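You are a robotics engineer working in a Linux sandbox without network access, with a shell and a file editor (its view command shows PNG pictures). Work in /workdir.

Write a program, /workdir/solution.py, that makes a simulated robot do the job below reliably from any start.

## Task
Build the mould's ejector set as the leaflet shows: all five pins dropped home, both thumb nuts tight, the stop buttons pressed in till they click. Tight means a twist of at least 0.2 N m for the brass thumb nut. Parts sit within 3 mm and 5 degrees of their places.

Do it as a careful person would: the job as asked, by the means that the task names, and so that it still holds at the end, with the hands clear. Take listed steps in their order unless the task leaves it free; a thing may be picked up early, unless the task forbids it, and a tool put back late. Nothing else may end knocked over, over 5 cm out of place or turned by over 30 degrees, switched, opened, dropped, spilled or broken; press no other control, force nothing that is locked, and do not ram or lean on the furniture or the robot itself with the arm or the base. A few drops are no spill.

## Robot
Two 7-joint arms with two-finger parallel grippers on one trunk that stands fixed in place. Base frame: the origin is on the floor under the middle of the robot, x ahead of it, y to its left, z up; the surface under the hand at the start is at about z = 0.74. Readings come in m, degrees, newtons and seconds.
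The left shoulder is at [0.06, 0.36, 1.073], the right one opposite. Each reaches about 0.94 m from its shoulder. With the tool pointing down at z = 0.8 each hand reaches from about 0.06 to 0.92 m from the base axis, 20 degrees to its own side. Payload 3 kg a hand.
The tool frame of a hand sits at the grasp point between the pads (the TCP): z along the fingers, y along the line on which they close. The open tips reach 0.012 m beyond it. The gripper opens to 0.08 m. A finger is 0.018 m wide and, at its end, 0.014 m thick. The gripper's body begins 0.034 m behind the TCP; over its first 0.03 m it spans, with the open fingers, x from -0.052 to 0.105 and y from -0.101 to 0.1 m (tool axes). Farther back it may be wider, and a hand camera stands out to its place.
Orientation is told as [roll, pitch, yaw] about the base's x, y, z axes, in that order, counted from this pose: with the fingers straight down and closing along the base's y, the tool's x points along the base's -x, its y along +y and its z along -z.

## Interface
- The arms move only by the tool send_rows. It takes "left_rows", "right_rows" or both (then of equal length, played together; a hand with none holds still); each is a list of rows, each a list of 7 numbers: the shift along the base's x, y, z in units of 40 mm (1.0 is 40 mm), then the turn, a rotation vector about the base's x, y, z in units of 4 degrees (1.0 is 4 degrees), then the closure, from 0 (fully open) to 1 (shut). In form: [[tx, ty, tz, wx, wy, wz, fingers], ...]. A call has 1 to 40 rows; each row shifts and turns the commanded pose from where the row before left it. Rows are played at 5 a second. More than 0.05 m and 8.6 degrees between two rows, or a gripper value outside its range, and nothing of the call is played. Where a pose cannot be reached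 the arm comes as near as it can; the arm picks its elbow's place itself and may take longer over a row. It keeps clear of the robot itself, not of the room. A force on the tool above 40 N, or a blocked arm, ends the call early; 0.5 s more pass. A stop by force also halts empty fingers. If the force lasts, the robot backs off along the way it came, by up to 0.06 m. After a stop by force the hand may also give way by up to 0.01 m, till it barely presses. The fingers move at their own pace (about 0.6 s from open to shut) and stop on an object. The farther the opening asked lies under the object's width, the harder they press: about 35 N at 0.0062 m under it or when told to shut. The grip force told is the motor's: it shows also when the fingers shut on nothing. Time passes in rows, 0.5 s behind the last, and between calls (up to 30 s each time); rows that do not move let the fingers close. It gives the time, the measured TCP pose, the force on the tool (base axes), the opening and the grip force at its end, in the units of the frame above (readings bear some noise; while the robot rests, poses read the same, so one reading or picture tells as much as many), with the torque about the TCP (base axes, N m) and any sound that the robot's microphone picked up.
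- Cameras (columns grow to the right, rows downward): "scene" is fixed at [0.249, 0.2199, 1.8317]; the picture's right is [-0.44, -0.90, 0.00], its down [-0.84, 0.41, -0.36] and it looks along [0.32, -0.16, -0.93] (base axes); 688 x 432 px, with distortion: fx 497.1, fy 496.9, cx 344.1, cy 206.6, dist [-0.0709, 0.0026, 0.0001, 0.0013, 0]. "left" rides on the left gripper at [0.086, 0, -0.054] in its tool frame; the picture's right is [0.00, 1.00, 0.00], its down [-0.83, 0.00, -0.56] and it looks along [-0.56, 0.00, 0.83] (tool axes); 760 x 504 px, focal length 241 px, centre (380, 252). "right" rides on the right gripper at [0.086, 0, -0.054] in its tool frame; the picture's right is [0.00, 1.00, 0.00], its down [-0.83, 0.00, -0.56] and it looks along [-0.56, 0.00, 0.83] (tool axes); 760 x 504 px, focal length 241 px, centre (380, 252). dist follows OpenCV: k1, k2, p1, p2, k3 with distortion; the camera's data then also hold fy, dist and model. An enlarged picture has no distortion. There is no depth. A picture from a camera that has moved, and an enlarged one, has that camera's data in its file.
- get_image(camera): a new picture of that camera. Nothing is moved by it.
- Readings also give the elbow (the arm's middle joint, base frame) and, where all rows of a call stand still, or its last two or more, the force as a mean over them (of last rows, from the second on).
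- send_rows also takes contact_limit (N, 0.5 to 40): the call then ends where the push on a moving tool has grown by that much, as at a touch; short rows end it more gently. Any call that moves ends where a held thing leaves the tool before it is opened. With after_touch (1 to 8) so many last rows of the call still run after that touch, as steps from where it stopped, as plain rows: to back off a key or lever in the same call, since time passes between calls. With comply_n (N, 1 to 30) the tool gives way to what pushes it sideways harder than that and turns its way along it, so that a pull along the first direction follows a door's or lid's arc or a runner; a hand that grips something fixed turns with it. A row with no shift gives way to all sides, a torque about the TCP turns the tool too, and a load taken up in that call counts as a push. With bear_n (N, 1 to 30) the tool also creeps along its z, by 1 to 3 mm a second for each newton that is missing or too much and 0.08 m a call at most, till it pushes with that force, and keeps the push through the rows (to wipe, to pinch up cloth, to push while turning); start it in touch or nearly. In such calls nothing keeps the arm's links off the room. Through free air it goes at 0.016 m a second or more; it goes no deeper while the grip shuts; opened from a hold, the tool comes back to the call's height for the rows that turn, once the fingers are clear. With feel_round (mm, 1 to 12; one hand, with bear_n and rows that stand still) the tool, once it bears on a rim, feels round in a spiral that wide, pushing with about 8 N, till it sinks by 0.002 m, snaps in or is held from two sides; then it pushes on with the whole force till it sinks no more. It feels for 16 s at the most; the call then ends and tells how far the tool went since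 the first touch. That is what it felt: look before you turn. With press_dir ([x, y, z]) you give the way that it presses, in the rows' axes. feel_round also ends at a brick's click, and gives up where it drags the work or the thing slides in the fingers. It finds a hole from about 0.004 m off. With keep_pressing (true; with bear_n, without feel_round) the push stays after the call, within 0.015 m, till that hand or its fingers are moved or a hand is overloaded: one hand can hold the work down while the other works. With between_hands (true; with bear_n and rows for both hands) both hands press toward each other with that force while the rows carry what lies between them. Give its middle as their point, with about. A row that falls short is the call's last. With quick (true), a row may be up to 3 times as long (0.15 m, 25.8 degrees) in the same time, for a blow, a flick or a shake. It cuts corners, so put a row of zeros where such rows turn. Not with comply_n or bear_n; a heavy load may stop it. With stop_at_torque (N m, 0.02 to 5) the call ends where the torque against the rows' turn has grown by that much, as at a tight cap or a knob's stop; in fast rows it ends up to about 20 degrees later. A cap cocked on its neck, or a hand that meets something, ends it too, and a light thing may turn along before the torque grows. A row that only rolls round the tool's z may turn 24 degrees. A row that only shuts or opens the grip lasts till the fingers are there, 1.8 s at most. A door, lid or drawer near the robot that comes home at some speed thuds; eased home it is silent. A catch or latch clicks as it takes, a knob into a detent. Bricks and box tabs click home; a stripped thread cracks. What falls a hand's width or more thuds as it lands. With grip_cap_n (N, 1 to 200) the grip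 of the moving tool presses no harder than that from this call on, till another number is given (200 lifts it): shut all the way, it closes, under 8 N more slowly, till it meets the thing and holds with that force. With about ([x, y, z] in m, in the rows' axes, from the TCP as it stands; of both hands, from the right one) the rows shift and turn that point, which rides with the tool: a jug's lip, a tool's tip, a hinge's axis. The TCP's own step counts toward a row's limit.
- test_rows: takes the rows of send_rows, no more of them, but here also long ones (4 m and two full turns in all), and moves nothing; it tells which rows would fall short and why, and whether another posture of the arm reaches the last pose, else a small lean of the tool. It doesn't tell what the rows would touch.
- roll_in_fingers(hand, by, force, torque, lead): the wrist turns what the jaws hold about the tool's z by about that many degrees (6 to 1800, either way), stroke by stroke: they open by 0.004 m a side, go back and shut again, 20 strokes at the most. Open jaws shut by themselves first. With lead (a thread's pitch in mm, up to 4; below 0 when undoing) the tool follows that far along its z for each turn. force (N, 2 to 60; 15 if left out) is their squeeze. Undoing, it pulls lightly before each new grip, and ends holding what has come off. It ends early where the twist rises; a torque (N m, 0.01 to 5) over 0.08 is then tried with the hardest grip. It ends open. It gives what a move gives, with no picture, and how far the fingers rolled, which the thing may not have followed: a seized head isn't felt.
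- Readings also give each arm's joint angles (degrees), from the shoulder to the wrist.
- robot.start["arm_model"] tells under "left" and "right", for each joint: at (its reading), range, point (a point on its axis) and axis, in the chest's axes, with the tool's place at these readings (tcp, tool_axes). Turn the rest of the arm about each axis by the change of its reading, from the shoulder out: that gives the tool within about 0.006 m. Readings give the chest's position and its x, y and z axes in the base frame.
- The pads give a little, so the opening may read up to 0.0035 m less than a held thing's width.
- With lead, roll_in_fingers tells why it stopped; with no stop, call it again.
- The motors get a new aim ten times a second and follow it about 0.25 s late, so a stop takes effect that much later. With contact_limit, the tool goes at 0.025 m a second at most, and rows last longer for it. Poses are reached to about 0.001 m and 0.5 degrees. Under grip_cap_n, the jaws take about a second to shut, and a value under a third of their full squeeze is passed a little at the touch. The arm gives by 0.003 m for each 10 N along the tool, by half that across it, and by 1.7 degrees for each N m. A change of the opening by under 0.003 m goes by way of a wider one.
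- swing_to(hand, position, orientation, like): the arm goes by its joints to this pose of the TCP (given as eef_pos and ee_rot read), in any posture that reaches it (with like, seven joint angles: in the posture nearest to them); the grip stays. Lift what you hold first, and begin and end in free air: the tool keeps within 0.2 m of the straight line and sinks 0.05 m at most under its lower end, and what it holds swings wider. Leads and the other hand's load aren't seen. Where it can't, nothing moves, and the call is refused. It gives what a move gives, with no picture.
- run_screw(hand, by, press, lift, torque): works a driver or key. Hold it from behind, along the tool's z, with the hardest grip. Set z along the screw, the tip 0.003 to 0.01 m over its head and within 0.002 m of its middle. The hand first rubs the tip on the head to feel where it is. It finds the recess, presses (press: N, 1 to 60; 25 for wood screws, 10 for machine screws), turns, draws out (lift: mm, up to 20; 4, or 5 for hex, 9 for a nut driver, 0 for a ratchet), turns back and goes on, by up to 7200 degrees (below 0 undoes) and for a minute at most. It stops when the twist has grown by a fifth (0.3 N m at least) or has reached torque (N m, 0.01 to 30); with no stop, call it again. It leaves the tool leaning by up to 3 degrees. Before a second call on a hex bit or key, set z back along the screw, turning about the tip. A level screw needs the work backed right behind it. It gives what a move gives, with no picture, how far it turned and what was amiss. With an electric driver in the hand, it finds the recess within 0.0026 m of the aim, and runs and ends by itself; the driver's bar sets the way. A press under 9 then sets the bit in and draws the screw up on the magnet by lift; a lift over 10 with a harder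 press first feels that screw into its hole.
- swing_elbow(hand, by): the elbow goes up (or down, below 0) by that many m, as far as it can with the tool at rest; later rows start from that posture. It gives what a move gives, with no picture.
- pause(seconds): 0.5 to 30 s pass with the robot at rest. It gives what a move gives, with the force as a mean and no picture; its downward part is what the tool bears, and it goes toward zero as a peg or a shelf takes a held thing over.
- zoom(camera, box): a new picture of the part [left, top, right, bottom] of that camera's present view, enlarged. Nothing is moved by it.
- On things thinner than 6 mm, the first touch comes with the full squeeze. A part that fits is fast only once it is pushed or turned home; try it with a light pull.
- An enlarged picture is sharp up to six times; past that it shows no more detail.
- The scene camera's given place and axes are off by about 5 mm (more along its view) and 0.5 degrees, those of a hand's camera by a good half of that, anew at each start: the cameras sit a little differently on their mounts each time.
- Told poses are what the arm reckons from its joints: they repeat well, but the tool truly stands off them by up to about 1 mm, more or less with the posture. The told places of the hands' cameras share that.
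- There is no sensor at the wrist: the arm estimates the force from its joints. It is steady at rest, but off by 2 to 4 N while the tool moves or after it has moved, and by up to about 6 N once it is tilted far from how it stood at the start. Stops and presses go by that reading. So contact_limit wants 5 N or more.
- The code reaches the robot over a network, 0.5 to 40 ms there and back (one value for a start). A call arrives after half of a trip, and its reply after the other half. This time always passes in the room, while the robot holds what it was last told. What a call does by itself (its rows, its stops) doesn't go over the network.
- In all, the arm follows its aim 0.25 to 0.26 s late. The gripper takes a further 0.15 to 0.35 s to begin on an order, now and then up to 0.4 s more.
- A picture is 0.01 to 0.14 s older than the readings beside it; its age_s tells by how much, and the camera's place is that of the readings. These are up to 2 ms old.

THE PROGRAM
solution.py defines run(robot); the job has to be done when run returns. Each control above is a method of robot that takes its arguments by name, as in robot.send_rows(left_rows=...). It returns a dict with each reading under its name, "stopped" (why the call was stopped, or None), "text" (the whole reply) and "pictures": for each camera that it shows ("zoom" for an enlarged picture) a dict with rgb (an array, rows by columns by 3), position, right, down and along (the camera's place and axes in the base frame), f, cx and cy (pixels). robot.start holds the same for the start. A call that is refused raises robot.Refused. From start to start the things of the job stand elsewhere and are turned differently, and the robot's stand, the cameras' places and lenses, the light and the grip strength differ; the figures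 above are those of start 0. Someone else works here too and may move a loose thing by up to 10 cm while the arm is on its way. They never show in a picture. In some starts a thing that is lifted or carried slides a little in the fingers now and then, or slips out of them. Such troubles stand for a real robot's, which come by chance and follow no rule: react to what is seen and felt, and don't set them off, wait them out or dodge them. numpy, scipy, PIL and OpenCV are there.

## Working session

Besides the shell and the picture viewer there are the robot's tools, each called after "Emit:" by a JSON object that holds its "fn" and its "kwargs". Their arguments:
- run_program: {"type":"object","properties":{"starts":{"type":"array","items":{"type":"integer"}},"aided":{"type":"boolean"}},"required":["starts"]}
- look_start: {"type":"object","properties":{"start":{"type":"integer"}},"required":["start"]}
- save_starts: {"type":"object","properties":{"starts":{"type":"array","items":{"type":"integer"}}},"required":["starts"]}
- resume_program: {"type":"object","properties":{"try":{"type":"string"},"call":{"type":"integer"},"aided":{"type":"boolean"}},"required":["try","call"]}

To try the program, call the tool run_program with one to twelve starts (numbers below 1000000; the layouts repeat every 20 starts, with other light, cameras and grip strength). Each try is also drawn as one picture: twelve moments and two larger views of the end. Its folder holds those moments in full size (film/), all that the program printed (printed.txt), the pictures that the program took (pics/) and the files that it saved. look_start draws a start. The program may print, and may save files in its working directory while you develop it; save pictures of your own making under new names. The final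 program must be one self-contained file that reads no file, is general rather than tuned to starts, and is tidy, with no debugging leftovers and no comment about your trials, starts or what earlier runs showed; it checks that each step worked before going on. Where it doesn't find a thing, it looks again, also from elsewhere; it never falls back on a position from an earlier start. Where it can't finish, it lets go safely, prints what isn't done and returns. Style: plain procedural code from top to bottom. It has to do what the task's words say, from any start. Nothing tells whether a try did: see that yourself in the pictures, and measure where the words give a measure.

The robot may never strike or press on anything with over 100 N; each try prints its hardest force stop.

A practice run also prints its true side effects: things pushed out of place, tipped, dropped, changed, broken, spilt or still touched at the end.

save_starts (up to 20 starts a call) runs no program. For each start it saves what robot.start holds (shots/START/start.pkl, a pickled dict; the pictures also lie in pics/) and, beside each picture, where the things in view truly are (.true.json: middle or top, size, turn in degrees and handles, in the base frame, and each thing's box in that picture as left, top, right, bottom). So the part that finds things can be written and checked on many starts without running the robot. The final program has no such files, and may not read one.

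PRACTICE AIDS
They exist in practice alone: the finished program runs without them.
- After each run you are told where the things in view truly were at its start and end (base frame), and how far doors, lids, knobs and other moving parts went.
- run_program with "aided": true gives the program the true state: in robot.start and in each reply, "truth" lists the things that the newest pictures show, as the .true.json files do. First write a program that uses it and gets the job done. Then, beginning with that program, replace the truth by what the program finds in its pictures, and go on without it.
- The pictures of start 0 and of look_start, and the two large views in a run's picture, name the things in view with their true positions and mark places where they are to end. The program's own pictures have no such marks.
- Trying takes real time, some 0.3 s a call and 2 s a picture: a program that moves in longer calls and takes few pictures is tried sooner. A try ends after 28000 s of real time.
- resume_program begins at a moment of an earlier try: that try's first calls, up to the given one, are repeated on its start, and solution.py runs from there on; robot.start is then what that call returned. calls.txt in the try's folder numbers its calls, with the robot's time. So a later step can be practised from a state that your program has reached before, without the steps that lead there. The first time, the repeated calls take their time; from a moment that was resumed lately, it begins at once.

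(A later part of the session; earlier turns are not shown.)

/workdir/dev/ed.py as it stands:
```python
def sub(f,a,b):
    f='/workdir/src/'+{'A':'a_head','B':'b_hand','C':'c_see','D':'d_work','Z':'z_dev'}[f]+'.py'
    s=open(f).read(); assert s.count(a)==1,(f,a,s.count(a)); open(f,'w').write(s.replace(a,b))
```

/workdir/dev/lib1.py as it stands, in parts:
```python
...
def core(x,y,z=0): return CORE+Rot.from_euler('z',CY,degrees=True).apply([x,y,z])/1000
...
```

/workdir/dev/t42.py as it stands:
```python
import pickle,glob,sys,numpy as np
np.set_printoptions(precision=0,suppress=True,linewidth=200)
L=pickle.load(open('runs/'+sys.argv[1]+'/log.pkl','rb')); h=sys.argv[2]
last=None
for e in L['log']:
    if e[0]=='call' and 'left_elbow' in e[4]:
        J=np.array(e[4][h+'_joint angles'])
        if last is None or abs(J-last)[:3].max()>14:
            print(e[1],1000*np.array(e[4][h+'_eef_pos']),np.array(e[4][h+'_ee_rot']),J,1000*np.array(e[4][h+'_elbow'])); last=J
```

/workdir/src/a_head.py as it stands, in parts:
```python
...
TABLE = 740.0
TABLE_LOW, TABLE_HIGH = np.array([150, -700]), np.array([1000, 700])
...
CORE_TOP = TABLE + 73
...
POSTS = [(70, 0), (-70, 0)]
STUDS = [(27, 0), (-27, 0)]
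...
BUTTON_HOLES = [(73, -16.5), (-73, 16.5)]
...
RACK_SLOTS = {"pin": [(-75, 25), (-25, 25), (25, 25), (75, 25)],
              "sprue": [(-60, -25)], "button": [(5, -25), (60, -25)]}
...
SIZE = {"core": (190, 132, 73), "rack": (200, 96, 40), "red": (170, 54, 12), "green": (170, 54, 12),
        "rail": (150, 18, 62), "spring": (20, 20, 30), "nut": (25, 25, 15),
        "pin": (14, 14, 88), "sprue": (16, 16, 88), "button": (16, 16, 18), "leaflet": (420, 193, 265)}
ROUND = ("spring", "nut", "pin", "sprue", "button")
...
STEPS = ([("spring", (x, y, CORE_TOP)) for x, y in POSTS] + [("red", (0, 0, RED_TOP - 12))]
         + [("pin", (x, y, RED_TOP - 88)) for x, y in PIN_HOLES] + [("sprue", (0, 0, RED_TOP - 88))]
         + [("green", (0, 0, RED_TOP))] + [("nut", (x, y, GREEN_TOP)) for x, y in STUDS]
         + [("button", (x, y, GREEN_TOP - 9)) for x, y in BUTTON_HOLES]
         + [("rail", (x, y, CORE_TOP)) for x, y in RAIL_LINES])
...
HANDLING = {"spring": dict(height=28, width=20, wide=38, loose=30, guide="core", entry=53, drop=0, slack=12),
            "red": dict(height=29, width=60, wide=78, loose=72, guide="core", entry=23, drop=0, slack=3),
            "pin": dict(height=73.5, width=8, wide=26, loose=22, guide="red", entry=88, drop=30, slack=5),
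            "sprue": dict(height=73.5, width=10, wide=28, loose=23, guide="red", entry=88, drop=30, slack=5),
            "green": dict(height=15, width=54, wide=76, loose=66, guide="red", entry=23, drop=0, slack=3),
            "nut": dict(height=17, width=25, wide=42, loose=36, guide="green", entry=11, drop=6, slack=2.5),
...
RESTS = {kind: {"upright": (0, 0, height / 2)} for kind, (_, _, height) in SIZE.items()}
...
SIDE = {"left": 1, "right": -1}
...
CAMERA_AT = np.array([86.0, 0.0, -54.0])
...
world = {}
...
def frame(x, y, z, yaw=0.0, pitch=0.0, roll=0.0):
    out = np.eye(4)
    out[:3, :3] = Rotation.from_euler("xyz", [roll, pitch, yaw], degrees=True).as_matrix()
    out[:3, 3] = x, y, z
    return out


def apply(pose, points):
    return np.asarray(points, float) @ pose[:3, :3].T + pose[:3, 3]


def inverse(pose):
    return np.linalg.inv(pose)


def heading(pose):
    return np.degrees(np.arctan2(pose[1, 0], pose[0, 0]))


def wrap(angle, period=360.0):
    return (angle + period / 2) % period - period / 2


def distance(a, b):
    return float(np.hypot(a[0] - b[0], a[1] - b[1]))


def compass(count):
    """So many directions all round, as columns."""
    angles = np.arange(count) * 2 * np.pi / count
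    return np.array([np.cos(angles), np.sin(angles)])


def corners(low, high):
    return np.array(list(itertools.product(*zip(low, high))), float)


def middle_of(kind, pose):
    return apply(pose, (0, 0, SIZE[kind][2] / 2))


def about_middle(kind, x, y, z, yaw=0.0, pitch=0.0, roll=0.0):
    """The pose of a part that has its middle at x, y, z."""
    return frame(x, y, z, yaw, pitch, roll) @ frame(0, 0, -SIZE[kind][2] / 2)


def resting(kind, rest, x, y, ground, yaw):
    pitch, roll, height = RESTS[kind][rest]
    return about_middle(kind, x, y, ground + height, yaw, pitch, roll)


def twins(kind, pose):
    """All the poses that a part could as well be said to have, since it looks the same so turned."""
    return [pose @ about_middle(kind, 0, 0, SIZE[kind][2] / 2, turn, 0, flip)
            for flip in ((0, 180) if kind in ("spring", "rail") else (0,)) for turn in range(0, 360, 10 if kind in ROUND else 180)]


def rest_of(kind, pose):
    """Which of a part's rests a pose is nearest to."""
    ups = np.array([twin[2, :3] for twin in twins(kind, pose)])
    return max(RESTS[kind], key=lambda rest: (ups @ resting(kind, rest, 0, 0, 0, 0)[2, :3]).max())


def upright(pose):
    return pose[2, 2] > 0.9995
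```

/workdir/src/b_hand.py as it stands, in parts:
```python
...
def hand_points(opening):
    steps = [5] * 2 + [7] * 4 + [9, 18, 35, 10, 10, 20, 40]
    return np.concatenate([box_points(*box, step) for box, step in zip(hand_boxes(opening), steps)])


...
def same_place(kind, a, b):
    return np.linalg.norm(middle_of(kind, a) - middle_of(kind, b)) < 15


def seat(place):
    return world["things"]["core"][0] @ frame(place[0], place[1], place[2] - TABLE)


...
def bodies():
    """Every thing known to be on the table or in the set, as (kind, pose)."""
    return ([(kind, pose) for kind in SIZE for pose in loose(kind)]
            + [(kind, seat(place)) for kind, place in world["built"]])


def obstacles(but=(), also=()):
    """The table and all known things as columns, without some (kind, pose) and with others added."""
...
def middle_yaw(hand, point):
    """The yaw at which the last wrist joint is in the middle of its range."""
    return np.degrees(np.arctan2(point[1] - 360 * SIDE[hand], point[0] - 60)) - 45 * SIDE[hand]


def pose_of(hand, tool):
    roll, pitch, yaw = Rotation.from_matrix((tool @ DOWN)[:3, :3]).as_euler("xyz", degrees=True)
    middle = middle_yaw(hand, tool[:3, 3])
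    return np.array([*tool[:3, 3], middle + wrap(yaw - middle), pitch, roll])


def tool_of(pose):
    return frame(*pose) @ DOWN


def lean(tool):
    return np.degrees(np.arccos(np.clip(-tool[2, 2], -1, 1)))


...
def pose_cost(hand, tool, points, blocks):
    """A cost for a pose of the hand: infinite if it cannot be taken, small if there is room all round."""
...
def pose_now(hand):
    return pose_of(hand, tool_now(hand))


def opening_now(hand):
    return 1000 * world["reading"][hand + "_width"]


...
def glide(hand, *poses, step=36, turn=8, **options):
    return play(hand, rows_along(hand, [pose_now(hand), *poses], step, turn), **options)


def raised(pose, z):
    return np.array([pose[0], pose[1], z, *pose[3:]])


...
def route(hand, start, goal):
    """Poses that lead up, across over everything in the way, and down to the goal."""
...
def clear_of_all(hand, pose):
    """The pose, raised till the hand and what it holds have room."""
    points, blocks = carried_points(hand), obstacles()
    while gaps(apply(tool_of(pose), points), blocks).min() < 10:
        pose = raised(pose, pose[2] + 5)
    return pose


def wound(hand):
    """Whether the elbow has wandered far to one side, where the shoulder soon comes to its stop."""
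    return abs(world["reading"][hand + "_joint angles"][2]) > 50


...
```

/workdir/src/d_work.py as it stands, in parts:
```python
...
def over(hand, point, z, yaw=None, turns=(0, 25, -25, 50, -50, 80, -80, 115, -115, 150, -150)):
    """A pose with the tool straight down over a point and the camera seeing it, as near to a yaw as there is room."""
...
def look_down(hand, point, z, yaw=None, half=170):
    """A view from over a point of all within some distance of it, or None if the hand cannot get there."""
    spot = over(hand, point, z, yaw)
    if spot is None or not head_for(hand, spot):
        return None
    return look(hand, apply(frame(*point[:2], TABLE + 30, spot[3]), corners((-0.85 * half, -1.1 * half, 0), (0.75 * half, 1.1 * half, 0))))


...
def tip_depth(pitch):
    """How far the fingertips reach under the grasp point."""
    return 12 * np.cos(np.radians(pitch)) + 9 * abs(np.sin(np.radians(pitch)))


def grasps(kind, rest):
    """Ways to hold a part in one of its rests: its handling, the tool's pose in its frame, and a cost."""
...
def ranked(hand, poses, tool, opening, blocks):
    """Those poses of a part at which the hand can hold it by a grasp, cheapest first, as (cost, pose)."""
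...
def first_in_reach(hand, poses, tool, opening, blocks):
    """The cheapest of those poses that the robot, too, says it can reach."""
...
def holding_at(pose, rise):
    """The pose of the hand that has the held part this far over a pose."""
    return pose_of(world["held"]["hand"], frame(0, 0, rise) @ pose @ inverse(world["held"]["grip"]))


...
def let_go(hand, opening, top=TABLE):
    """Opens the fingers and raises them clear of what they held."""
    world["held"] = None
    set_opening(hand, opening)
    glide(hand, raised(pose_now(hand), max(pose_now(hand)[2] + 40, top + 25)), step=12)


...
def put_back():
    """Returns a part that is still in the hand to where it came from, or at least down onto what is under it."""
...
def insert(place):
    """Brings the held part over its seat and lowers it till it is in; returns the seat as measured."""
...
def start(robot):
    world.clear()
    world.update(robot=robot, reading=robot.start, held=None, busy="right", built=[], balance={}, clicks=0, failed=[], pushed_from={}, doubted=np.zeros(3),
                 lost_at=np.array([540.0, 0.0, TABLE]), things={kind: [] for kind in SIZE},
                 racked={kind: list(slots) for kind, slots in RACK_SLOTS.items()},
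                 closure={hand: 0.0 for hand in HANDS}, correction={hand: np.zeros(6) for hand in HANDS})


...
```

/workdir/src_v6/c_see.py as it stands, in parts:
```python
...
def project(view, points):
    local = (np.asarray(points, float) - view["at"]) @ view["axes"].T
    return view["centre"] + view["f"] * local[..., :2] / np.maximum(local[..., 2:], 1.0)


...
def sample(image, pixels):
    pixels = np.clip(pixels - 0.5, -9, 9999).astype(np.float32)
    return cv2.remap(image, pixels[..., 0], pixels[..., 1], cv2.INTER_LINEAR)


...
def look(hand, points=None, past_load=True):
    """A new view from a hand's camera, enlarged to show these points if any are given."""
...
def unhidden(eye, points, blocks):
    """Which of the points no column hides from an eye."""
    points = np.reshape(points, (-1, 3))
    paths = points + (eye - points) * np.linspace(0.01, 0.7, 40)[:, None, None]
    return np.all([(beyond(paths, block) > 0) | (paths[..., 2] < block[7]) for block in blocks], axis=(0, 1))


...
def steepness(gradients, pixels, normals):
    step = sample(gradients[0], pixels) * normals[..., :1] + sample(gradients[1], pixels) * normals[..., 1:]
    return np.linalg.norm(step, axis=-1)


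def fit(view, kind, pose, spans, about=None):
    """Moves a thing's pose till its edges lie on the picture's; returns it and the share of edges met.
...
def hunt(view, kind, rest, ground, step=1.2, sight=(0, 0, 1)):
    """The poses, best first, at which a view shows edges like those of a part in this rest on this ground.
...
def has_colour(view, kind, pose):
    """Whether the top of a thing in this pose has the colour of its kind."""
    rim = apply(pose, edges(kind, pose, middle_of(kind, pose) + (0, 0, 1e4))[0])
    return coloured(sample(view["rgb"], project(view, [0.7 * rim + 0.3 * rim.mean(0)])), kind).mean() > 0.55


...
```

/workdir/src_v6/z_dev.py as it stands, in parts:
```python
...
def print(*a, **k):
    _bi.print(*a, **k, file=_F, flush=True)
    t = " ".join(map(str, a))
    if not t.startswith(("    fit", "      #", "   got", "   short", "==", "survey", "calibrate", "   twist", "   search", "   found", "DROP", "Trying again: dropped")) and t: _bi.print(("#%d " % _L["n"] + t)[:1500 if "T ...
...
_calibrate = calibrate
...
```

```bash
cd /workdir && for f in runs/03[5-9]_*/detail.txt runs/04*/detail.txt; do grep -H -B3 -A2 "passed its limit" $f | cut -c6-170 | grep -v "fit #"; done | head -90; python3 dev/t42.py 044_start95 right | head -32
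```

```text
035_start5/detail.txt-   got plan #439 button right rest upright [ 564. -273.  780.] cost 55 
035_start5/detail.txt:      #445 send_rows stops so far: 1, the hardest at 40 N | stopped in row 1 (right hand): the force on the tool passed its limit at 40 N (the 
035_start5/detail.txt-      #446 send_rows stops so far: 1, the hardest at 40 N
035_start5/detail.txt-   got #446 right [ 565.7 -272.2  821.   -39.2    0.    -0.3] w 14.3
036_start0/detail.txt-calibrate left [ -2.12  -0.37  -6.8   -0.07  -0.12  -0.07 511.06  82.03 -57.7 ] rms 0.06 19
036_start0/detail.txt-calibrate right [  2.02  -0.93  -0.92   0.08  -0.18   0.24 511.34  82.37 -57.95] rms 0.04 19
036_start0/detail.txt:      #38 send_rows stops so far: 1, the hardest at 40 N | stopped in row 5 (left hand): the force on the tool passed its limit at 40 N (the re
036_start0/detail.txt-drag green 10 [50.  0.  0.] False [-1.7, 0.0, 2.9] [15.7  0.4  0.5  0.1  0.   0.1]
036_start0/detail.txt-      #39 send_rows stops so far: 1, the hardest at 40 N
036_start28/detail.txt-calibrate left [  0.14  -0.81   3.81  -0.23  -0.33   0.26 629.49  34.76  79.44] rms 0.07 20
036_start28/detail.txt-calibrate right [  2.84  -0.59  -2.92  -0.08   0.21   0.23 629.82  34.98  79.62] rms 0.07 20
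036_start28/detail.txt:      #38 send_rows stops so far: 1, the hardest at 40 N | stopped in row 7 (left hand): the force on the tool passed its limit at 40 N (the r
036_start28/detail.txt-drag green 10 [-43.  25.   0.] False [0.2, -0.8, 1.7] [-15.9   9.9   0.4  -0.2  -0.2  -0.2]
036_start28/detail.txt-      #39 send_rows stops so far: 1, the hardest at 40 N
037_start9/detail.txt-calibrate left [  0.94  -2.91   0.6    0.02   0.09  -0.22 298.9  -40.92 -94.5 ] rms 0.06 20
037_start9/detail.txt-calibrate right [ -0.72   0.99  -1.04   0.2    0.06  -0.1  298.93 -41.   -94.59] rms 0.09 20
037_start9/detail.txt:      #36 send_rows stops so far: 1, the hardest at 40 N | stopped in row 9 (left hand): the force on the tool passed its limit at 40 N (the re
037_start9/detail.txt-      #37 send_rows stops so far: 1, the hardest at 40 N
037_start9/detail.txt-      #38 send_rows stops so far: 1, the hardest at 40 N
037_start9/detail.txt-drag green 6 [25. 43.  0.] True [-2.3, -2.3, 6.6] [2.2 5.1 0.4]
037_start9/detail.txt:      #39 send_rows stops so far: 2, the hardest at 40 N | stopped in row 6 (left hand): the force on the tool passed its limit at 40 N (the re
037_start9/detail.txt-drag green 6 [25. 43.  0.] False [0.7, -0.5, -0.2] [4.1 9.3 0.3]
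037_start9/detail.txt-      #40 send_rows stops so far: 2, the hardest at 40 N

037_start9/detail.txt-      #47 send_rows stops so far: 2, the hardest at 40 N
037_start9/detail.txt-      #48 send_rows stops so far: 2, the hardest at 40 N
037_start9/detail.txt:      #50 send_rows stops so far: 3, the hardest at 40 N | stopped in row 9 (left hand): the force on the tool passed its limit at 40 N (the re
037_start9/detail.txt-      #51 send_rows stops so far: 3, the hardest at 40 N
037_start9/detail.txt-      #52 send_rows stops so far: 3, the hardest at 40 N
038_start11/detail.txt-   found #265 [('upright', array([ 640., -146.,  746.]))]
038_start11/detail.txt-PUSH core right 45 [-0.16  0.99] [ 626. -114.  811.   99.  -24.    0.] 70
038_start11/detail.txt:      #271 send_rows stops so far: 1, the hardest at 40 N | stopped in row 14 (right hand): the force on the tool passed its limit at 40 N (th
038_start11/detail.txt-      #272 send_rows stops so far: 1, the hardest at 40 N
038_start11/detail.txt-      #273 send_rows stops so far: 1, the hardest at 40 N

038_start11/detail.txt-PUSH core left 20 [0.99 0.15] [ 497.  -15.  811. -171.   24.    0.] 70
038_start11/detail.txt-      #305 send_rows stops so far: 1, the hardest at 40 N
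038_start11/detail.txt-      #306 send_rows stops so far: 1, the hardest at 40 N
038_start11/detail.txt:      #307 send_rows stops so far: 2, the hardest at 40 N | stopped in row 8 (left hand): the force on the tool passed its limit at 40 N (the 
038_start11/detail.txt-      #308 send_rows stops so far: 2, the hardest at 40 N
038_start11/detail.txt-      #309 send_rows stops so far: 2, the hardest at 40 N
040_start69/detail.txt-   got plan #367 button right rest upright [ 499. -267.  780.] cost 53 
040_start69/detail.txt:      #373 send_rows stops so far: 1, the hardest at 40 N | stopped in row 1 (right hand): the force on the tool passed its limit at 40 N (the
040_start69/detail.txt-      #374 send_rows stops so far: 1, the hardest at 40 N
040_start69/detail.txt-   got #374 right [ 499.8 -267.2  820.4  -31.1    0.2    0.4] w 14.4
040_start73/detail.txt-   found #73 [('upright', array([486., -63., 755.]))]
040_start73/detail.txt:      #79 send_rows stops so far: 1, the hardest at 40 N | stopped in row 8 (right hand): the force on the tool passed its limit at 40 N (the 
040_start73/detail.txt-      #80 send_rows stops so far: 1, the hardest at 40 N
040_start73/detail.txt-      #81 send_rows stops so far: 1, the hardest at 40 N
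041_start73/detail.txt-   found #73 [('upright', array([486., -63., 755.]))]
041_start73/detail.txt-PUSH core right 43 [ 1.   -0.09] [458. -14. 811.  85. -24.   0.] 0
041_start73/detail.txt:      #80 send_rows stops so far: 1, the hardest at 40 N | stopped in row 6 (right hand): the force on the tool passed its limit at 40 N (the 
041_start73/detail.txt-      #81 send_rows stops so far: 1, the hardest at 40 N
041_start73/detail.txt-      #82 send_rows stops so far: 1, the hardest at 40 N
044_start92/detail.txt-   got plan #362 button right rest upright [ 495. -323.  780.] cost 56 
044_start92/detail.txt:      #368 send_rows stops so far: 1, the hardest at 40 N | stopped in row 1 (right hand): the force on the tool passed its limit at 40 N (the
044_start92/detail.txt-      #369 send_rows stops so far: 1, the hardest at 40 N | stopped in row 4 (right hand): the held thing left the tool; the commanded pose is
044_start92/detail.txt-Trying again: the button slipped out of the fingers
1 [ 430. -520. 1080.] [-0.  0.  0.] [ -8. -27. -14. 144.  -7.  63. -18.] [ -12. -370. 1391.]
7 [ 502. -100. 1140.] [ 0. 20. -0.] [ 12.   3.  15. 102.   8.  92.  27.] [ 150. -319. 1384.]
9 [ 622. -421. 1140.] [ 0. 20.  0.] [-5. 15. -0. 86. -2. 99. -6.] [ 220. -375. 1357.]
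11 [ 430. -519. 1080.] [ 0.  0. -0.] [-13. -26. -10. 144.  -5.  62. -19.] [  -7. -358. 1393.]
21 [ 346.   86. 1013.] [-0. -0. 95.] [ 32.   1.  26. 127.  -1.  52. -38.] [ 108. -288. 1388.]
23 [388. 149. 914.] [   0.   -0. -180.] [  28.   24.   30.  114.  -17.   46. -112.] [ 212. -230. 1332.]
25 [505.  70. 908.] [ 0.  0. 85.] [ 32.  24.  12. 112.  -7.  45. -37.] [ 222. -237. 1328.]
27 [464. 163. 963.] [0. 0. 0.] [50. 26.  2. 99. -1. 55. 53.] [ 192. -195. 1322.]
29 [ 370. -150.  954.] [-0. -0.  0.] [ 41. -19.  -7. 158.  -4.  41.  37.] [  45. -386. 1398.]
32 [ 377. -150.  800.] [-0.  0.  0.] [ 40.  10.  -5. 159.   5.  11.  30.] [ 171. -277. 1369.]
39 [365. 101. 907.] [-0. -0.  5.] [ 56.  14.   1. 127.  -1.  39.  52.] [ 148. -229. 1359.]
47 [ 488. -314.  955.] [ 0.  0. 10.] [ 27. -10. -21. 149.  -5.  41.   0.] [  92. -377. 1398.]
50 [ 487. -309.  800.] [ 0.  0. 10.] [ 27.  16. -17. 149.  18.  16. -16.] [ 217. -307. 1355.]
52 [ 487. -310. 1020.] [ -0.  -0. -18.] [ 29. -18. -22. 144.  -9.  52.  32.] [  55. -399. 1397.]
57 [ 429. -319.  801.] [  0.   0. -20.] [ 30.  10. -19. 159.  19.  12.  12.] [ 190. -316. 1370.]
64 [504.  88. 904.] [  0.  -0. -16.] [ 56.  26. -12. 109.   7.  45.  56.] [ 191. -194. 1322.]
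72 [ 429. -520. 1079.] [-0. -0.  0.] [ 24. -36. -42. 143. -26.  67.  -2.] [ -41. -466. 1365.]
156 [ 580. -227.  955.] [-0.  0.  0.] [ 46.   8. -32. 128.   6.  45.  10.] [ 171. -308. 1376.]
162 [ 578. -227.  820.] [-0.  0.  0.] [ 42.  26. -25. 129.  22.  29.  -1.] [ 236. -251. 1325.]
166 [476. 108. 941.] [ 0. -0. 54.] [ 61.  22. -13. 109.   7.  49. -11.] [ 171. -200. 1335.]
178 [ 507. -103.  955.] [ 0.  0. 50.] [ 51.   4. -21. 132.   2.  44. -22.] [ 146. -302. 1383.]
184 [ 505. -104.  820.] [-0.  0. 50.] [ 50.  22. -18. 134.  15.  26. -31.] [ 203. -231. 1337.]
188 [435.  94. 940.] [0. 0. 6.] [ 67.  17. -17. 118.   7.  47.  40.] [ 148. -216. 1353.]
200 [ 430. -520. 1080.] [0. 0. 0.] [ 30. -39. -47. 142. -30.  70.   1.] [ -44. -492. 1353.]
226 [ 555. -308.  956.] [ 0.  0. 80.] [102. -11. -96. 136. -16.  45. -63.] [ 154. -409. 1382.]
229 [ 554. -308.  784.] [ 0.  0. 80.] [ 137.  -35. -137.  133.  -51.   30.  -39.] [ 267. -475. 1298.]
236 [408.  97. 908.] [ 0. -0. 85.] [ 164.  -56. -102.  117.  -63.   66.    6.] [ 344. -359. 1234.]
241 [407.  94. 890.] [   0.    1. -130.] [ 161.  -78.  -93.  117.  -81.   82. -133.] [ 380. -384. 1135.]
244 [408.  96. 888.] [  0.   0. -26.] [ 164.  -60. -102.  117.  -67.   66.  119.] [ 353. -362. 1216.]
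245 [408.  94. 888.] [   0.    0. -130.] [ 161.  -78.  -93.  116.  -81.   82. -134.] [ 380. -382. 1132.]
247 [408.  95. 888.] [  0.   0. -27.] [ 164.  -58. -104.  118.  -65.   65.  119.] [ 349. -360. 1224.]
248 [408.  93. 888.] [   0.    0. -130.] [ 161.  -78.  -93.  117.  -81.   82. -134.] [ 380. -384. 1133.]
```

```bash
cd /workdir && python3 - <<'E'
import sys; sys.path.insert(0,'dev')
from ed import sub
sub('B','''def wound(hand):
    """Whether the elbow has wandered far to one side, where the shoulder soon comes to its stop."""
    return abs(world["reading"][hand + "_joint angles"][2]) > 50


def park(hand):
    """Takes a hand to its rest at the side, and there brings a wound arm back to its first posture."""
    robot, goal = world["robot"], np.array([430, 520 * SIDE[hand], 1080, 0, 0, 0], float)
    with contextlib.suppress(robot.Refused):
        if glide(hand, *route(hand, pose_now(hand), goal)) and wound(hand):
            world["reading"] = robot.swing_to(hand=hand, position=(goal[:3] / 1000).tolist(), orientation=[0, 0, 0],
                                              like=list(robot.start[hand + "_joint angles"]))
''','''def winding(hand):
    """How far the upper arm is turned about itself; with much of that, the shoulder soon comes to its stop."""
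    return abs(world["reading"][hand + "_joint angles"][2])


def park(hand):
    """Takes a hand to its rest at the side, and there unwinds the arm."""
    robot, goal = world["robot"], np.array([430, 520 * SIDE[hand], 1080, 0, 0, 0], float)
    with contextlib.suppress(robot.Refused):
        if glide(hand, *route(hand, pose_now(hand), goal)) and winding(hand) > 25:
            world["reading"] = robot.swing_to(hand=hand, position=(goal[:3] / 1000).tolist(),
                                              orientation=[0, 0, 0], like=UNWOUND)
''')
sub('A','''DOWN = np.diag''','''UNWOUND = [-23, -25, 0, 144, 0, 61, -23]  # joint angles of a parked arm with its elbow up
DOWN = np.diag''')
sub('D','if wound(world["busy"]):','if winding(world["busy"]) > 50:')
E
cat src/[a-d]_*.py | awk 'length>120' | wc -l; cat src/[a-d]_*.py | awk 'length>130' | wc -l; cat dev/nut3.py; cat dev/ed.py; python3 -m pyflakes --version; python3 -c "import black" ; python3 -c "import pycodestyle"
```

```text
44
12
import pickle,sys,numpy as np
for run in sys.argv[1:]:
    L=pickle.load(open(f'/workdir/runs/{run}/log.pkl','rb')); tr={}
    for e in L['log']:
        if e[0]=='call':
            for x in e[4].get('truth',[]):
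                if 'nut' in x['name'] and 0.872<x['centre'][2]<0.8812 and x['tilt']<2:
                    k=[q for q in tr if np.hypot(q[0]-x['centre'][0],q[1]-x['centre'][1])<0.01]
                    k=k[0] if k else tuple(x['centre'][:2]); tr.setdefault(k,[]).append((e[1],x['yaw'],x['centre'][2]))
    print(run,[(round(sum((a[1]-b[1]+30)%360-30 for a,b in zip(v,v[1:]))),v[-1][2]) for v in tr.values()])
def sub(f,a,b):
    f='/workdir/src/'+{'A':'a_head','B':'b_hand','C':'c_see','D':'d_work','Z':'z_dev'}[f]+'.py'
    s=open(f).read(); assert s.count(a)==1,(f,a,s.count(a)); open(f,'w').write(s.replace(a,b))
python3.13: No module named pyflakes
Traceback (most recent call last):
  File "<string>", line 1, in <module>
    import black
ModuleNotFoundError: No module named 'black'
Traceback (most recent call last):
  File "<string>", line 1, in <module>
    import pycodestyle
ModuleNotFoundError: No module named 'pycodestyle'
```

```bash
cd /workdir && grep -n '.\{121,\}' src/[a-d]_*.py | cut -c5-; cat > dev/unused.py <<'E'
import ast,re,glob
s=''.join(open(f).read() for f in sorted(glob.glob('/workdir/src/[a-y]_*.py')))
t=ast.parse(s)
names=[n.id for n in ast.walk(t) if isinstance(n,ast.Name) and isinstance(n.ctx,ast.Load)]
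for n in t.body:
    ds=[n.name] if isinstance(n,(ast.FunctionDef,ast.ClassDef)) else [x.id for tg in getattr(n,'targets',[]) for x in ast.walk(tg) if isinstance(x,ast.Name)]
    for d in ds:
        if d not in names: print('unused',d)
for f in ast.walk(t):
    if isinstance(f,ast.FunctionDef):
        loads={n.id for n in ast.walk(f) if isinstance(n,ast.Name) and isinstance(n.ctx,ast.Load)}
        st={n.id for n in ast.walk(f) if isinstance(n,ast.Name) and isinstance(n.ctx,ast.Store)}|{a.arg for a in f.args.args}
        for x in st-loads-{'_'}: print('unused local',f.name,x)
E
python3 dev/unused.py
```

```text
a_head.py:168:            for flip in ((0, 180) if kind in ("spring", "rail") else (0,)) for turn in range(0, 360, 10 if kind in ROUND else 180)]
b_hand.py:60:    return [(*apply(pose, (x, y, 0))[:2], heading(pose), a, b, r, pose[2, 3] + top, under) for x, y, a, b, r, top in parts]
b_hand.py:120:    """The poses in which a small part may sit in the pin block or on the set, a loose nut on the start of its thread."""
b_hand.py:204:    failures = sum(name == hand and distance(tool[:, 3], other[:, 3]) < 20 and np.trace(tool[:3, :3].T @ other[:3, :3]) > 2.85
b_hand.py:206:    return np.inf if room.min() < 1 else cost + lean(tool) / 5 + 25 * failures + (np.maximum(14 - room[1:], 0) ** 2).sum() / 6
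b_hand.py:247:        if held and held["hand"] == hand and ("left the tool" in reply["text"] or opening_now(hand) < held["least"] - 1):
b_hand.py:352:    rows = [row for row in rows_along(hand, [pose_now(hand), raised(pose, pose[2] + 70), pose], 150, 30) if any(row[:6])]
c_see.py:147:    score = cv2.GaussianBlur(score, (0, 0), 1.5) * cv2.erode(free.astype(np.uint8), np.ones((27, 27), np.uint8), borderValue=0)
c_see.py:218:                inner, outer = (project(view, places + apply(frame(0, 0, 0, yaw), border + s * gap * inward)) for s in (1, -1))
c_see.py:247:    spots = [(x + dx, y + dy, 49) for x, y in RACK_SLOTS["button"] for dx in range(-12, 13, 3) for dy in range(-12, 13, 3)]
c_see.py:248:    dark = [np.sort(sample(view["rgb"][..., 0].copy(), project(view, [apply(twin, spots)]))[0])[:30].mean() for twin in twins]
c_see.py:260:            found = [pose for pose, share in fits if share > (0.6 if known and same_place(kind, pose, known[0]) else 0.25)]
c_see.py:281:            found.append(((x + radius * np.cos(angle), y + radius * np.sin(angle), z), (-np.sin(angle), np.cos(angle), 0)))
c_see.py:286:            line((radius * np.cos(angle), radius * np.sin(angle), z0), (radius * np.cos(angle), radius * np.sin(angle), z1), count)
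c_see.py:299:        inside = [(np.hypot(paths[..., 0], paths[..., 1]) < radius - 0.1) & (abs(2 * paths[..., 2] - z0 - z1) < z1 - z0 - 0.2)
c_see.py:313:               "green": [(x, y, 5.4) for x, y in POSTS] + [(x, y, 3.5) for x, y in STUDS] + [(x, y, 3.2) for x, y in BUTTON_HOLES],
c_see.py:420:    """How clearly a picture shows the edges of a thing in this pose: their mean over a neutral mark, and their length."""
c_see.py:426:    across, lengthwise = (steepness(gradients, pixels, way / length[:, None])[0] for way in (along[:, ::-1] * (1, -1), along))
c_see.py:489:    tops = [pose[2, 3] + SIZE[kind][2] for kind, pose in bodies() if SIZE[kind][1] > 50 and kind != "leaflet" and upright(pose)]
c_see.py:518:    steep = np.array([np.linalg.norm(down * cos - across * sin, axis=2) / level for cos, sin in compass(24).T[:12].tolist()])
c_see.py:556:    guesses = [hunt(view, kind, rest, point[2] - 8, 0.6, view["at"] - point) for rest in RESTS[kind] if rest != "tipping"]
c_see.py:590:        fits = [fit(view, kind, pose, (3, 3, 0, 0 if kind in ROUND else 2, 0, 0)) for pose in rough if has_colour(view, kind, pose)]
c_see.py:591:        options = [pose for pose, share in sorted(fits, key=lambda option: -option[1]) if share > (0.5 if kind in ROUND else 0.8)]
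c_see.py:595:                 and unhidden(view["at"], point + (0, 0, 5), blocks).all() and has_colour(view, kind, about_middle(kind, *point))]
c_see.py:615:    if abs(middle_of(kind, pose) - world["doubted"]).max() < 5 and not any(same_place(kind, pose, other) for other in shown):
d_work.py:33:            cost += pose_cost(hand, tool, hand_points(80), blocks) + 20 * (not unhidden(apply(tool, CAMERA_AT), point, blocks).all())
d_work.py:44:    return look(hand, apply(frame(*point[:2], TABLE + 30, spot[3]), corners((-0.85 * half, -1.1 * half, 0), (0.75 * half, 1.1 * half, 0))))
d_work.py:60:        pose = over(hand, apply(frame(*core[:2, 3], CORE_TOP + 60, yaw), (ahead, aside, 0)), CORE_TOP + rise, yaw, (0, 15, -15, 30, -30))
d_work.py:98:        view = look_down(hand, np.array([x, y, CORE_TOP + 70]), TABLE + 280, middle_yaw(hand, (x, y)) + (-70, 70)[number % 2], 230)
d_work.py:135:    flat, width = inverse(resting(kind, rest, 0, 0, 0, 0)), np.hypot(*SIZE[kind][1:]) if rest != "upright" else SIZE[kind][0]
d_work.py:137:    return [dict(HANDLING[kind], tool=flat @ tool_of([*apply(frame(0, 0, 0, yaw), (shift + pitch / 7, 0, height + tip_depth(pitch))), yaw, pitch, 0]),
d_work.py:138:                 cost=2 * abs(shift) + abs(wrap(yaw, 90)) / 2, width=width, least=4, wide=width + 7, loose=width + 7, drop=None)
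d_work.py:202:                  if all(any(ranked(hand, [resting(kind, after, *point, TABLE, yaw + off)], again["tool"], again["wide"], blocks)
d_work.py:262:            tool, points = tool_of([0, 0, tips + tip_depth(pitch), own[2] + 90 * side + turn, pitch, 0]), hand_points(opening)
d_work.py:271:                    found.append(dict(cost=cost, kind=kind, pose=pose, hand=hand, tool=tool, opening=opening, line=line, far=far))
d_work.py:281:    """The best push, of a part or of a fixture that hems it in, after which it can be taken or at least has more room."""
d_work.py:385:    """Finds a part of this kind and takes it to be built in; says whether it holds it, or only had to move something."""
d_work.py:437:        print("   short", round(pose_now(hand)[2] - end, 1), bool(world["reading"]["stopped"]), world["reading"][hand + "_contact_force"])
d_work.py:481:    close_up = apply(frame(*goal[:2, 3], pose[2, 3] + SIZE[guide][2], heading(goal)), corners((-45, -45, 0), (45, 45, 0)))
d_work.py:496:    fits = [fit(view, "core", pose, (3, 3, 0, 2, 0, 0)) for pose in (hunt(view, "core", "upright", TABLE) if view else [])]
d_work.py:506:    turn = inverse(lifted @ seat(place)) @ first_in_reach(hand, twins(kind, lifted @ seat(place)), inverse(held["grip"]), held["loose"], obstacles())
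d_work.py:512:        aside = (-55, 0, 0) if kind == "red" else (-30, (45 if kind == "rail" else 75) * np.sign(tool[:2, 1] @ outward), 0)
d_work.py:695:    world.update(robot=robot, reading=robot.start, held=None, busy="right", built=[], balance={}, clicks=0, failed=[], pushed_from={}, doubted=np.zeros(3),
d_work.py:715:        print("Stopped: %s. Not built in: %s." % (trouble, ", ".join(step[0] for step in STEPS if step not in world["built"])))
unused RACK_TOP
unused run
unused local locate_set share
```

```bash
cd /workdir && python3 - <<'E'
import sys; sys.path.insert(0,'dev')
from ed import sub
sub('A','RACK_TOP = TABLE + 40\n','')
sub('A','''    return [pose @ about_middle(kind, 0, 0, SIZE[kind][2] / 2, turn, 0, flip)
            for flip in ((0, 180) if kind in ("spring", "rail") else (0,)) for turn in range(0, 360, 10 if kind in ROUND else 180)]
''','''    flips = (0, 180) if kind in ("spring", "rail") else (0,)
    turns = range(0, 360, 10 if kind in ROUND else 180)
    return [pose @ about_middle(kind, 0, 0, SIZE[kind][2] / 2, turn, 0, flip) for flip in flips for turn in turns]
''')
sub('B','''    return [(*apply(pose, (x, y, 0))[:2], heading(pose), a, b, r, pose[2, 3] + top, under) for x, y, a, b, r, top in parts]
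''','''    return [(*apply(pose, (x, y, 0))[:2], heading(pose), a, b, radius, pose[2, 3] + top, under)
            for x, y, a, b, radius, top in parts]
''')
sub('B','"""The poses in which a small part may sit in the pin block or on the set, a loose nut on the start of its thread."""',
 '"""Where a small part may sit in the pin block or on the set; a loose nut sits on the start of its thread."""')
sub('B','''    failures = sum(name == hand and distance(tool[:, 3], other[:, 3]) < 20 and np.trace(tool[:3, :3].T @ other[:3, :3]) > 2.85
                   for name, other in world["failed"])
    return np.inf if room.min() < 1 else cost + lean(tool) / 5 + 25 * failures + (np.maximum(14 - room[1:], 0) ** 2).sum() / 6
''','''    if room.min() < 1:
        return np.inf
    failures = sum(distance(tool[:, 3], other[:, 3]) < 20 and np.trace(tool[:3, :3].T @ other[:3, :3]) > 2.85
                   for name, other in world["failed"] if name == hand)
    return cost + lean(tool) / 5 + 25 * failures + (np.maximum(14 - room[1:], 0) ** 2).sum() / 6
''')
sub('B','''        held = world["held"]
        if held and held["hand"] == hand and ("left the tool" in reply["text"] or opening_now(hand) < held["least"] - 1):
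''','''        held = load_of(hand)
        if held and ("left the tool" in reply["text"] or opening_now(hand) < held["least"] - 1):
''')
sub('B','''def rows_along(''','''def load_of(hand):
    return world["held"] if world["held"] and world["held"]["hand"] == hand else None


def rows_along(''')
sub('B','''    held = world["held"]
    if held and held["hand"] == hand:
        points = np.r_''','''    held = load_of(hand)
    if held:
        points = np.r_''')
sub('B','''    rows = [row for row in rows_along(hand, [pose_now(hand), raised(pose, pose[2] + 70), pose], 150, 30) if any(row[:6])]
    return "fall short" not in world["robot"].test_rows(**{hand + "_rows": rows})["text"]
''','''    rows = rows_along(hand, [pose_now(hand), raised(pose, pose[2] + 70), pose], 150, 30)
    reply = world["robot"].test_rows(**{hand + "_rows": [row for row in rows if any(row[:6])]})
    return "fall short" not in reply["text"]
''')
sub('C','''    score = cv2.GaussianBlur(score, (0, 0), 1.5) * cv2.erode(free.astype(np.uint8), np.ones((27, 27), np.uint8), borderValue=0)
''','''    inner = cv2.erode(free.astype(np.uint8), np.ones((27, 27), np.uint8), borderValue=0)
    score = cv2.GaussianBlur(score, (0, 0), 1.5) * inner
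''')
sub('C','''                inner, outer = (project(view, places + apply(frame(0, 0, 0, yaw), border + s * gap * inward)) for s in (1, -1))
''','''                inner, outer = (project(view, places + apply(frame(0, 0, 0, yaw), border + s * gap * inward))
                                for s in (1, -1))
''')
sub('C','''    twins = [rack, rack @ frame(0, 0, 0, 180)]
    spots = [(x + dx, y + dy, 49) for x, y in RACK_SLOTS["button"] for dx in range(-12, 13, 3) for dy in range(-12, 13, 3)]
    dark = [np.sort(sample(view["rgb"][..., 0].copy(), project(view, [apply(twin, spots)]))[0])[:30].mean() for twin in twins]
    return twins[int(np.argmin(dark))]
''','''    red, near = view["rgb"][..., 0].copy(), range(-12, 13, 3)
    spots = [(x + dx, y + dy, 49) for x, y in RACK_SLOTS["button"] for dx in near for dy in near]
    return min((rack, rack @ frame(0, 0, 0, 180)),
               key=lambda twin: np.sort(sample(red, project(view, [apply(twin, spots)]))[0])[:30].mean())
''')
sub('C','''            found = [pose for pose, share in fits if share > (0.6 if known and same_place(kind, pose, known[0]) else 0.25)]
''','''            found = [pose for pose, share in fits
                     if share > (0.6 if known and same_place(kind, pose, known[0]) else 0.25)]
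''')
sub('C','''            found.append(((x + radius * np.cos(angle), y + radius * np.sin(angle), z), (-np.sin(angle), np.cos(angle), 0)))
''','''            cos, sin = np.cos(angle), np.sin(angle)
            found.append(((x + radius * cos, y + radius * sin, z), (-sin, cos, 0)))
''')
sub('C','''            line((radius * np.cos(angle), radius * np.sin(angle), z0), (radius * np.cos(angle), radius * np.sin(angle), z1), count)
''','''            x, y = radius * np.cos(angle), radius * np.sin(angle)
            line((x, y, z0), (x, y, z1), count)
''')
sub('C','''        inside = [(np.hypot(paths[..., 0], paths[..., 1]) < radius - 0.1) & (abs(2 * paths[..., 2] - z0 - z1) < z1 - z0 - 0.2)
''','''        off_axis = np.hypot(paths[..., 0], paths[..., 1])
        inside = [(off_axis < radius - 0.1) & (abs(2 * paths[..., 2] - z0 - z1) < z1 - z0 - 0.2)
''')
sub('C','''               "green": [(x, y, 5.4) for x, y in POSTS] + [(x, y, 3.5) for x, y in STUDS] + [(x, y, 3.2) for x, y in BUTTON_HOLES],
''','''               "green": ([(x, y, 5.4) for x, y in POSTS] + [(x, y, 3.5) for x, y in STUDS]
                         + [(x, y, 3.2) for x, y in BUTTON_HOLES]),
''')
sub('C','"""How clearly a picture shows the edges of a thing in this pose: their mean over a neutral mark, and their length."""',
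 '"""How clearly a picture shows the edges of a thing in this pose, and how long they are in it."""')
sub('C','''    across, lengthwise = (steepness(gradients, pixels, way / length[:, None])[0] for way in (along[:, ::-1] * (1, -1), along))
''','''    across, lengthwise = (steepness(gradients, pixels, way / length[:, None])[0]
                          for way in (along[:, ::-1] * (1, -1), along))
''')
sub('C','''    tops = [pose[2, 3] + SIZE[kind][2] for kind, pose in bodies() if SIZE[kind][1] > 50 and kind != "leaflet" and upright(pose)]
''','''    tops = [pose[2, 3] + SIZE[kind][2] for kind, pose in bodies()
            if kind in ("core", "rack", "red", "green") and upright(pose)]
''')
sub('C','''    steep = np.array([np.linalg.norm(down * cos - across * sin, axis=2) / level for cos, sin in compass(24).T[:12].tolist()])
''','''    steep = np.array([np.linalg.norm(down * cos - across * sin, axis=2) / level
                      for cos, sin in compass(24).T[:12].tolist()])
''')
sub('C','''    guesses = [hunt(view, kind, rest, point[2] - 8, 0.6, view["at"] - point) for rest in RESTS[kind] if rest != "tipping"]
''','''    guesses = [hunt(view, kind, rest, point[2] - 8, 0.6, view["at"] - point)
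               for rest in RESTS[kind] if rest != "tipping"]
''')
sub('C','''        fits = [fit(view, kind, pose, (3, 3, 0, 0 if kind in ROUND else 2, 0, 0)) for pose in rough if has_colour(view, kind, pose)]
        options = [pose for pose, share in sorted(fits, key=lambda option: -option[1]) if share > (0.5 if kind in ROUND else 0.8)]
''','''        turn, least = (0, 0.5) if kind in ROUND else (2, 0.8)
        fits = [fit(view, kind, pose, (3, 3, 0, turn, 0, 0)) for pose in rough if has_colour(view, kind, pose)]
        options = [pose for pose, share in sorted(fits, key=lambda option: -option[1]) if share > least]
''')
sub('C','''                 and unhidden(view["at"], point + (0, 0, 5), blocks).all() and has_colour(view, kind, about_middle(kind, *point))]
''','''                 and unhidden(view["at"], point + (0, 0, 5), blocks).all()
                 and has_colour(view, kind, about_middle(kind, *point))]
''')
sub('C','''    if abs(middle_of(kind, pose) - world["doubted"]).max() < 5 and not any(same_place(kind, pose, other) for other in shown):
''','''    trusted = abs(middle_of(kind, pose) - world["doubted"]).max() < 5
    if trusted and not any(same_place(kind, pose, other) for other in shown):
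''')
sub('D','''            cost += pose_cost(hand, tool, hand_points(80), blocks) + 20 * (not unhidden(apply(tool, CAMERA_AT), point, blocks).all())
''','''            hidden = not unhidden(apply(tool, CAMERA_AT), point, blocks).all()
            cost += pose_cost(hand, tool, hand_points(80), blocks) + 20 * hidden
''')
sub('D','''    return look(hand, apply(frame(*point[:2], TABLE + 30, spot[3]), corners((-0.85 * half, -1.1 * half, 0), (0.75 * half, 1.1 * half, 0))))
''','''    field = half * corners((-0.85, -1.1, 0), (0.75, 1.1, 0))
    return look(hand, apply(frame(*point[:2], TABLE + 30, spot[3]), field))
''')
sub('D','''        pose = over(hand, apply(frame(*core[:2, 3], CORE_TOP + 60, yaw), (ahead, aside, 0)), CORE_TOP + rise, yaw, (0, 15, -15, 30, -30))
''','''        point = apply(frame(*core[:2, 3], CORE_TOP + 60, yaw), (ahead, aside, 0))
        pose = over(hand, point, CORE_TOP + rise, yaw, (0, 15, -15, 30, -30))
''')
sub('D','''        view = look_down(hand, np.array([x, y, CORE_TOP + 70]), TABLE + 280, middle_yaw(hand, (x, y)) + (-70, 70)[number % 2], 230)
''','''        yaw = middle_yaw(hand, (x, y)) + (-70, 70)[number % 2]
        view = look_down(hand, np.array([x, y, CORE_TOP + 70]), TABLE + 280, yaw, 230)
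''')
sub('D','''    flat, width = inverse(resting(kind, rest, 0, 0, 0, 0)), np.hypot(*SIZE[kind][1:]) if rest != "upright" else SIZE[kind][0]
    height = 3.5 if rest != "upright" else HANDLING[kind]["height"] - 12
    return [dict(HANDLING[kind], tool=flat @ tool_of([*apply(frame(0, 0, 0, yaw), (shift + pitch / 7, 0, height + tip_depth(pitch))), yaw, pitch, 0]),
                 cost=2 * abs(shift) + abs(wrap(yaw, 90)) / 2, width=width, least=4, wide=width + 7, loose=width + 7, drop=None)
            for shift, yaw, pitch in itertools.product((0, -6, 6), range(0, 360, 15), range(-24, 57, 8))]
''','''    flat, found = inverse(resting(kind, rest, 0, 0, 0, 0)), []
    width = SIZE[kind][0] if rest == "upright" else np.hypot(*SIZE[kind][1:])
    height = HANDLING[kind]["height"] - 12 if rest == "upright" else 3.5
    for shift, yaw, pitch in itertools.product((0, -6, 6), range(0, 360, 15), range(-24, 57, 8)):
        tool = flat @ frame(0, 0, 0, yaw) @ tool_of([shift + pitch / 7, 0, height + tip_depth(pitch), 0, pitch, 0])
        found.append(dict(HANDLING[kind], tool=tool, cost=2 * abs(shift) + abs(wrap(yaw, 90)) / 2,
                          width=width, least=4, wide=width + 7, loose=width + 7, drop=None))
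    return found
''')
sub('D','''        again = grasps(kind, after)[0]
        places = [(point, yaw) for point, yaw in places
                  if all(any(ranked(hand, [resting(kind, after, *point, TABLE, yaw + off)], again["tool"], again["wide"], blocks)
                             for hand in HANDS) for off in (-15, 15))]
''','''        again = grasps(kind, after)[:1]
        places = [(point, yaw) for point, yaw in places
                  if all(can_take([resting(kind, after, *point, TABLE, yaw + off)], again, blocks) for off in (-15, 15))]
''')
sub('D','''def ways_to_take(''','''def can_take(poses, holds, blocks):
    return any(ranked(hand, poses, grasp["tool"], grasp["wide"], blocks) for hand in HANDS for grasp in holds)


def ways_to_take(''')
sub('D','''    return not any(ranked(hand, twins("rail", rail), grasp["tool"], grasp["wide"], blocks)
                   for hand in HANDS for grasp in grasps("rail", rest_of("rail", rail)))
''','''    return not can_take(twins("rail", rail), grasps("rail", rest_of("rail", rail)), blocks)
''')
sub('D','''            tool, points = tool_of([0, 0, tips + tip_depth(pitch), own[2] + 90 * side + turn, pitch, 0]), hand_points(opening)
''','''            tool = tool_of([0, 0, tips + tip_depth(pitch), own[2] + 90 * side + turn, pitch, 0])
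            points = hand_points(opening)
''')
sub('D','''                    found.append(dict(cost=cost, kind=kind, pose=pose, hand=hand, tool=tool, opening=opening, line=line, far=far))
''','''                    found.append(dict(cost=cost, kind=kind, pose=pose, hand=hand, tool=tool, opening=opening,
                                      line=line, far=far))
''')
sub('D','"""The best push, of a part or of a fixture that hems it in, after which it can be taken or at least has more room."""',
 '"""The best push, of a part or of a fixture that hems it in, after which it can be taken or has more room."""')
sub('D','"""Finds a part of this kind and takes it to be built in; says whether it holds it, or only had to move something."""',
 '"""Finds a part of this kind and takes it; says whether it holds it for the set, or had to move something first."""')
sub('D','''        print("   short", round(pose_now(hand)[2] - end, 1), bool(world["reading"]["stopped"]), world["reading"][hand + "_contact_force"])
''','')
sub('D','''    close_up = apply(frame(*goal[:2, 3], pose[2, 3] + SIZE[guide][2], heading(goal)), corners((-45, -45, 0), (45, 45, 0)))
''','''    mouth = frame(*goal[:2, 3], pose[2, 3] + SIZE[guide][2], heading(goal))
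    close_up = apply(mouth, corners((-45, -45, 0), (45, 45, 0)))
''')
sub('D','''    fits = [fit(view, "core", pose, (3, 3, 0, 2, 0, 0)) for pose in (hunt(view, "core", "upright", TABLE) if view else [])]
    seen, share = max(fits + [(core, 0.5)], key=lambda option: option[1])
''','''    rough = hunt(view, "core", "upright", TABLE) if view else []
    fits = [fit(view, "core", pose, (3, 3, 0, 2, 0, 0)) for pose in rough]
    seen, _ = max(fits + [(core, 0.5)], key=lambda option: option[1])
''')
sub('D','''    lifted = frame(0, 0, held["drop"])
    turn = inverse(lifted @ seat(place)) @ first_in_reach(hand, twins(kind, lifted @ seat(place)), inverse(held["grip"]), held["loose"], obstacles())
''','''    lifted = frame(0, 0, held["drop"]) @ seat(place)
    turn = inverse(lifted) @ first_in_reach(hand, twins(kind, lifted), inverse(held["grip"]), held["loose"], obstacles())
''')
sub('D','''        aside = (-55, 0, 0) if kind == "red" else (-30, (45 if kind == "rail" else 75) * np.sign(tool[:2, 1] @ outward), 0)
        spot = clear_of_all(hand, raised(pose_of(hand, tool @ frame(*aside)), spot[2] + 35))
''','''        back, aside = {"red": (55, 0), "green": (30, 75), "rail": (30, 45)}[kind]
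        tool = tool @ frame(-back, aside * np.sign(tool[:2, 1] @ outward), 0)
        spot = clear_of_all(hand, raised(pose_of(hand, tool), spot[2] + 35))
''')
sub('D','''    print("   twist", np.array(readings))
''','')
sub('D','''        print("   twist check", kind, [((seen - goal)[:3, 3], round(misfit, 2)) for seen, misfit in fits])
''','')
sub('D','''    print("   twist check", kind, (seen - goal)[:3, 3], round(share, 2), has_colour(view, kind, seen))
''','')
sub('D','''    print("CHECK FAILED", kind)
''','')
sub('D','''    return solved
''','')
sub('D','''    world.update(robot=robot, reading=robot.start, held=None, busy="right", built=[], balance={}, clicks=0, failed=[], pushed_from={}, doubted=np.zeros(3),
                 lost_at=np.array([540.0, 0.0, TABLE]), things={kind: [] for kind in SIZE},
                 racked={kind: list(slots) for kind, slots in RACK_SLOTS.items()},
                 closure={hand: 0.0 for hand in HANDS}, correction={hand: np.zeros(6) for hand in HANDS})
''','''    world.update(
        robot=robot,
        reading=robot.start,
        busy="right",                                       # the hand at work; the other one is parked
        held=None,                                          # the plan by which it holds a part
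        closure={hand: 0.0 for hand in HANDS},
        correction={hand: np.zeros(6) for hand in HANDS},   # how each camera sits off its told place
        balance={},                                         # each camera's white balance
        things={kind: [] for kind in SIZE},                 # poses of what stands on the table
        racked={kind: list(slots) for kind, slots in RACK_SLOTS.items()},
        built=[],
        clicks=0,                                           # buttons heard to snap in and not to pop out
        failed=[],                                          # poses of a hand that led to a mishap
        pushed_from={},                                     # where a thing stood before it was first slid
        lost_at=np.r_[(TABLE_LOW + TABLE_HIGH) / 2, TABLE],  # where a search begins
        doubted=np.zeros(3))                                # where a part last failed to show
''')
sub('D','''def start(robot):
    world.clear()
''','''def give_up(trouble):
    """Lets go safely and says what is not done."""
    hand = world["busy"]
    with contextlib.suppress(Mishap, world["robot"].Refused):
        if world["held"]:
            put_back()
        else:
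            let_go(hand, opening_now(hand) + 10)
    print("Stopped: %s." % trouble)
    for kind, place in STEPS:
        if (kind, place) not in world["built"]:
            print("Not done: the %s at %g, %g mm from the core plate's middle." % (kind, *place[:2]))


def start(robot):
    world.clear()
''')
sub('D','''        if world["held"]:
            put_back()
        print("Stopped: %s. Not built in: %s." % (trouble, ", ".join(step[0] for step in STEPS if step not in world["built"])))
''','''        give_up(trouble)
''')
sub('Z','''    s = _calibrate(hand); print("calibrate", hand, s.x, "rms %.2f" % np.sqrt((s.fun[6:] ** 2).mean()), len(s.fun[6:]) // 2); return s
''','''    _calibrate(hand); print("calibrate", hand, world["correction"][hand])
_lower = lower
def lower(goal, high, low):
    hand = world["held"]["hand"]; end = holding_at(goal, low)[2]; out = _lower(goal, high, low)
    print("   short", round(pose_now(hand)[2] - end, 1), out); return out
_twist = resisting_twist
def resisting_twist(hand):
    out = _twist(hand); print("   twist", round(out, 2)); return out
_sits = sits_right
def sits_right(hand, kind, place):
    out = _sits(hand, kind, place); print("   twist check" if out else "CHECK FAILED", kind); return out
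''')
E
grep -n '.\{121,\}' src/[a-d]_*.py | cut -c5-; python3 dev/unused.py; grep -n "print" src/[a-d]_*.py
```

```text
d_work.py:212:                  if all(can_take([resting(kind, after, *point, TABLE, yaw + off)], again, blocks) for off in (-15, 15))]
d_work.py:517:    turn = inverse(lifted) @ first_in_reach(hand, twins(kind, lifted), inverse(held["grip"]), held["loose"], obstacles())
unused run
src/d_work.py:658:    print("Not sure that the %s is home." % kind)
src/d_work.py:683:            print("Trying again:", mishap)
src/d_work.py:698:        print("Not done: a stop button has not been heard to click.")
src/d_work.py:709:    print("Stopped: %s." % trouble)
src/d_work.py:712:            print("Not done: the %s at %g, %g mm from the core plate's middle." % (kind, *place[:2]))
```

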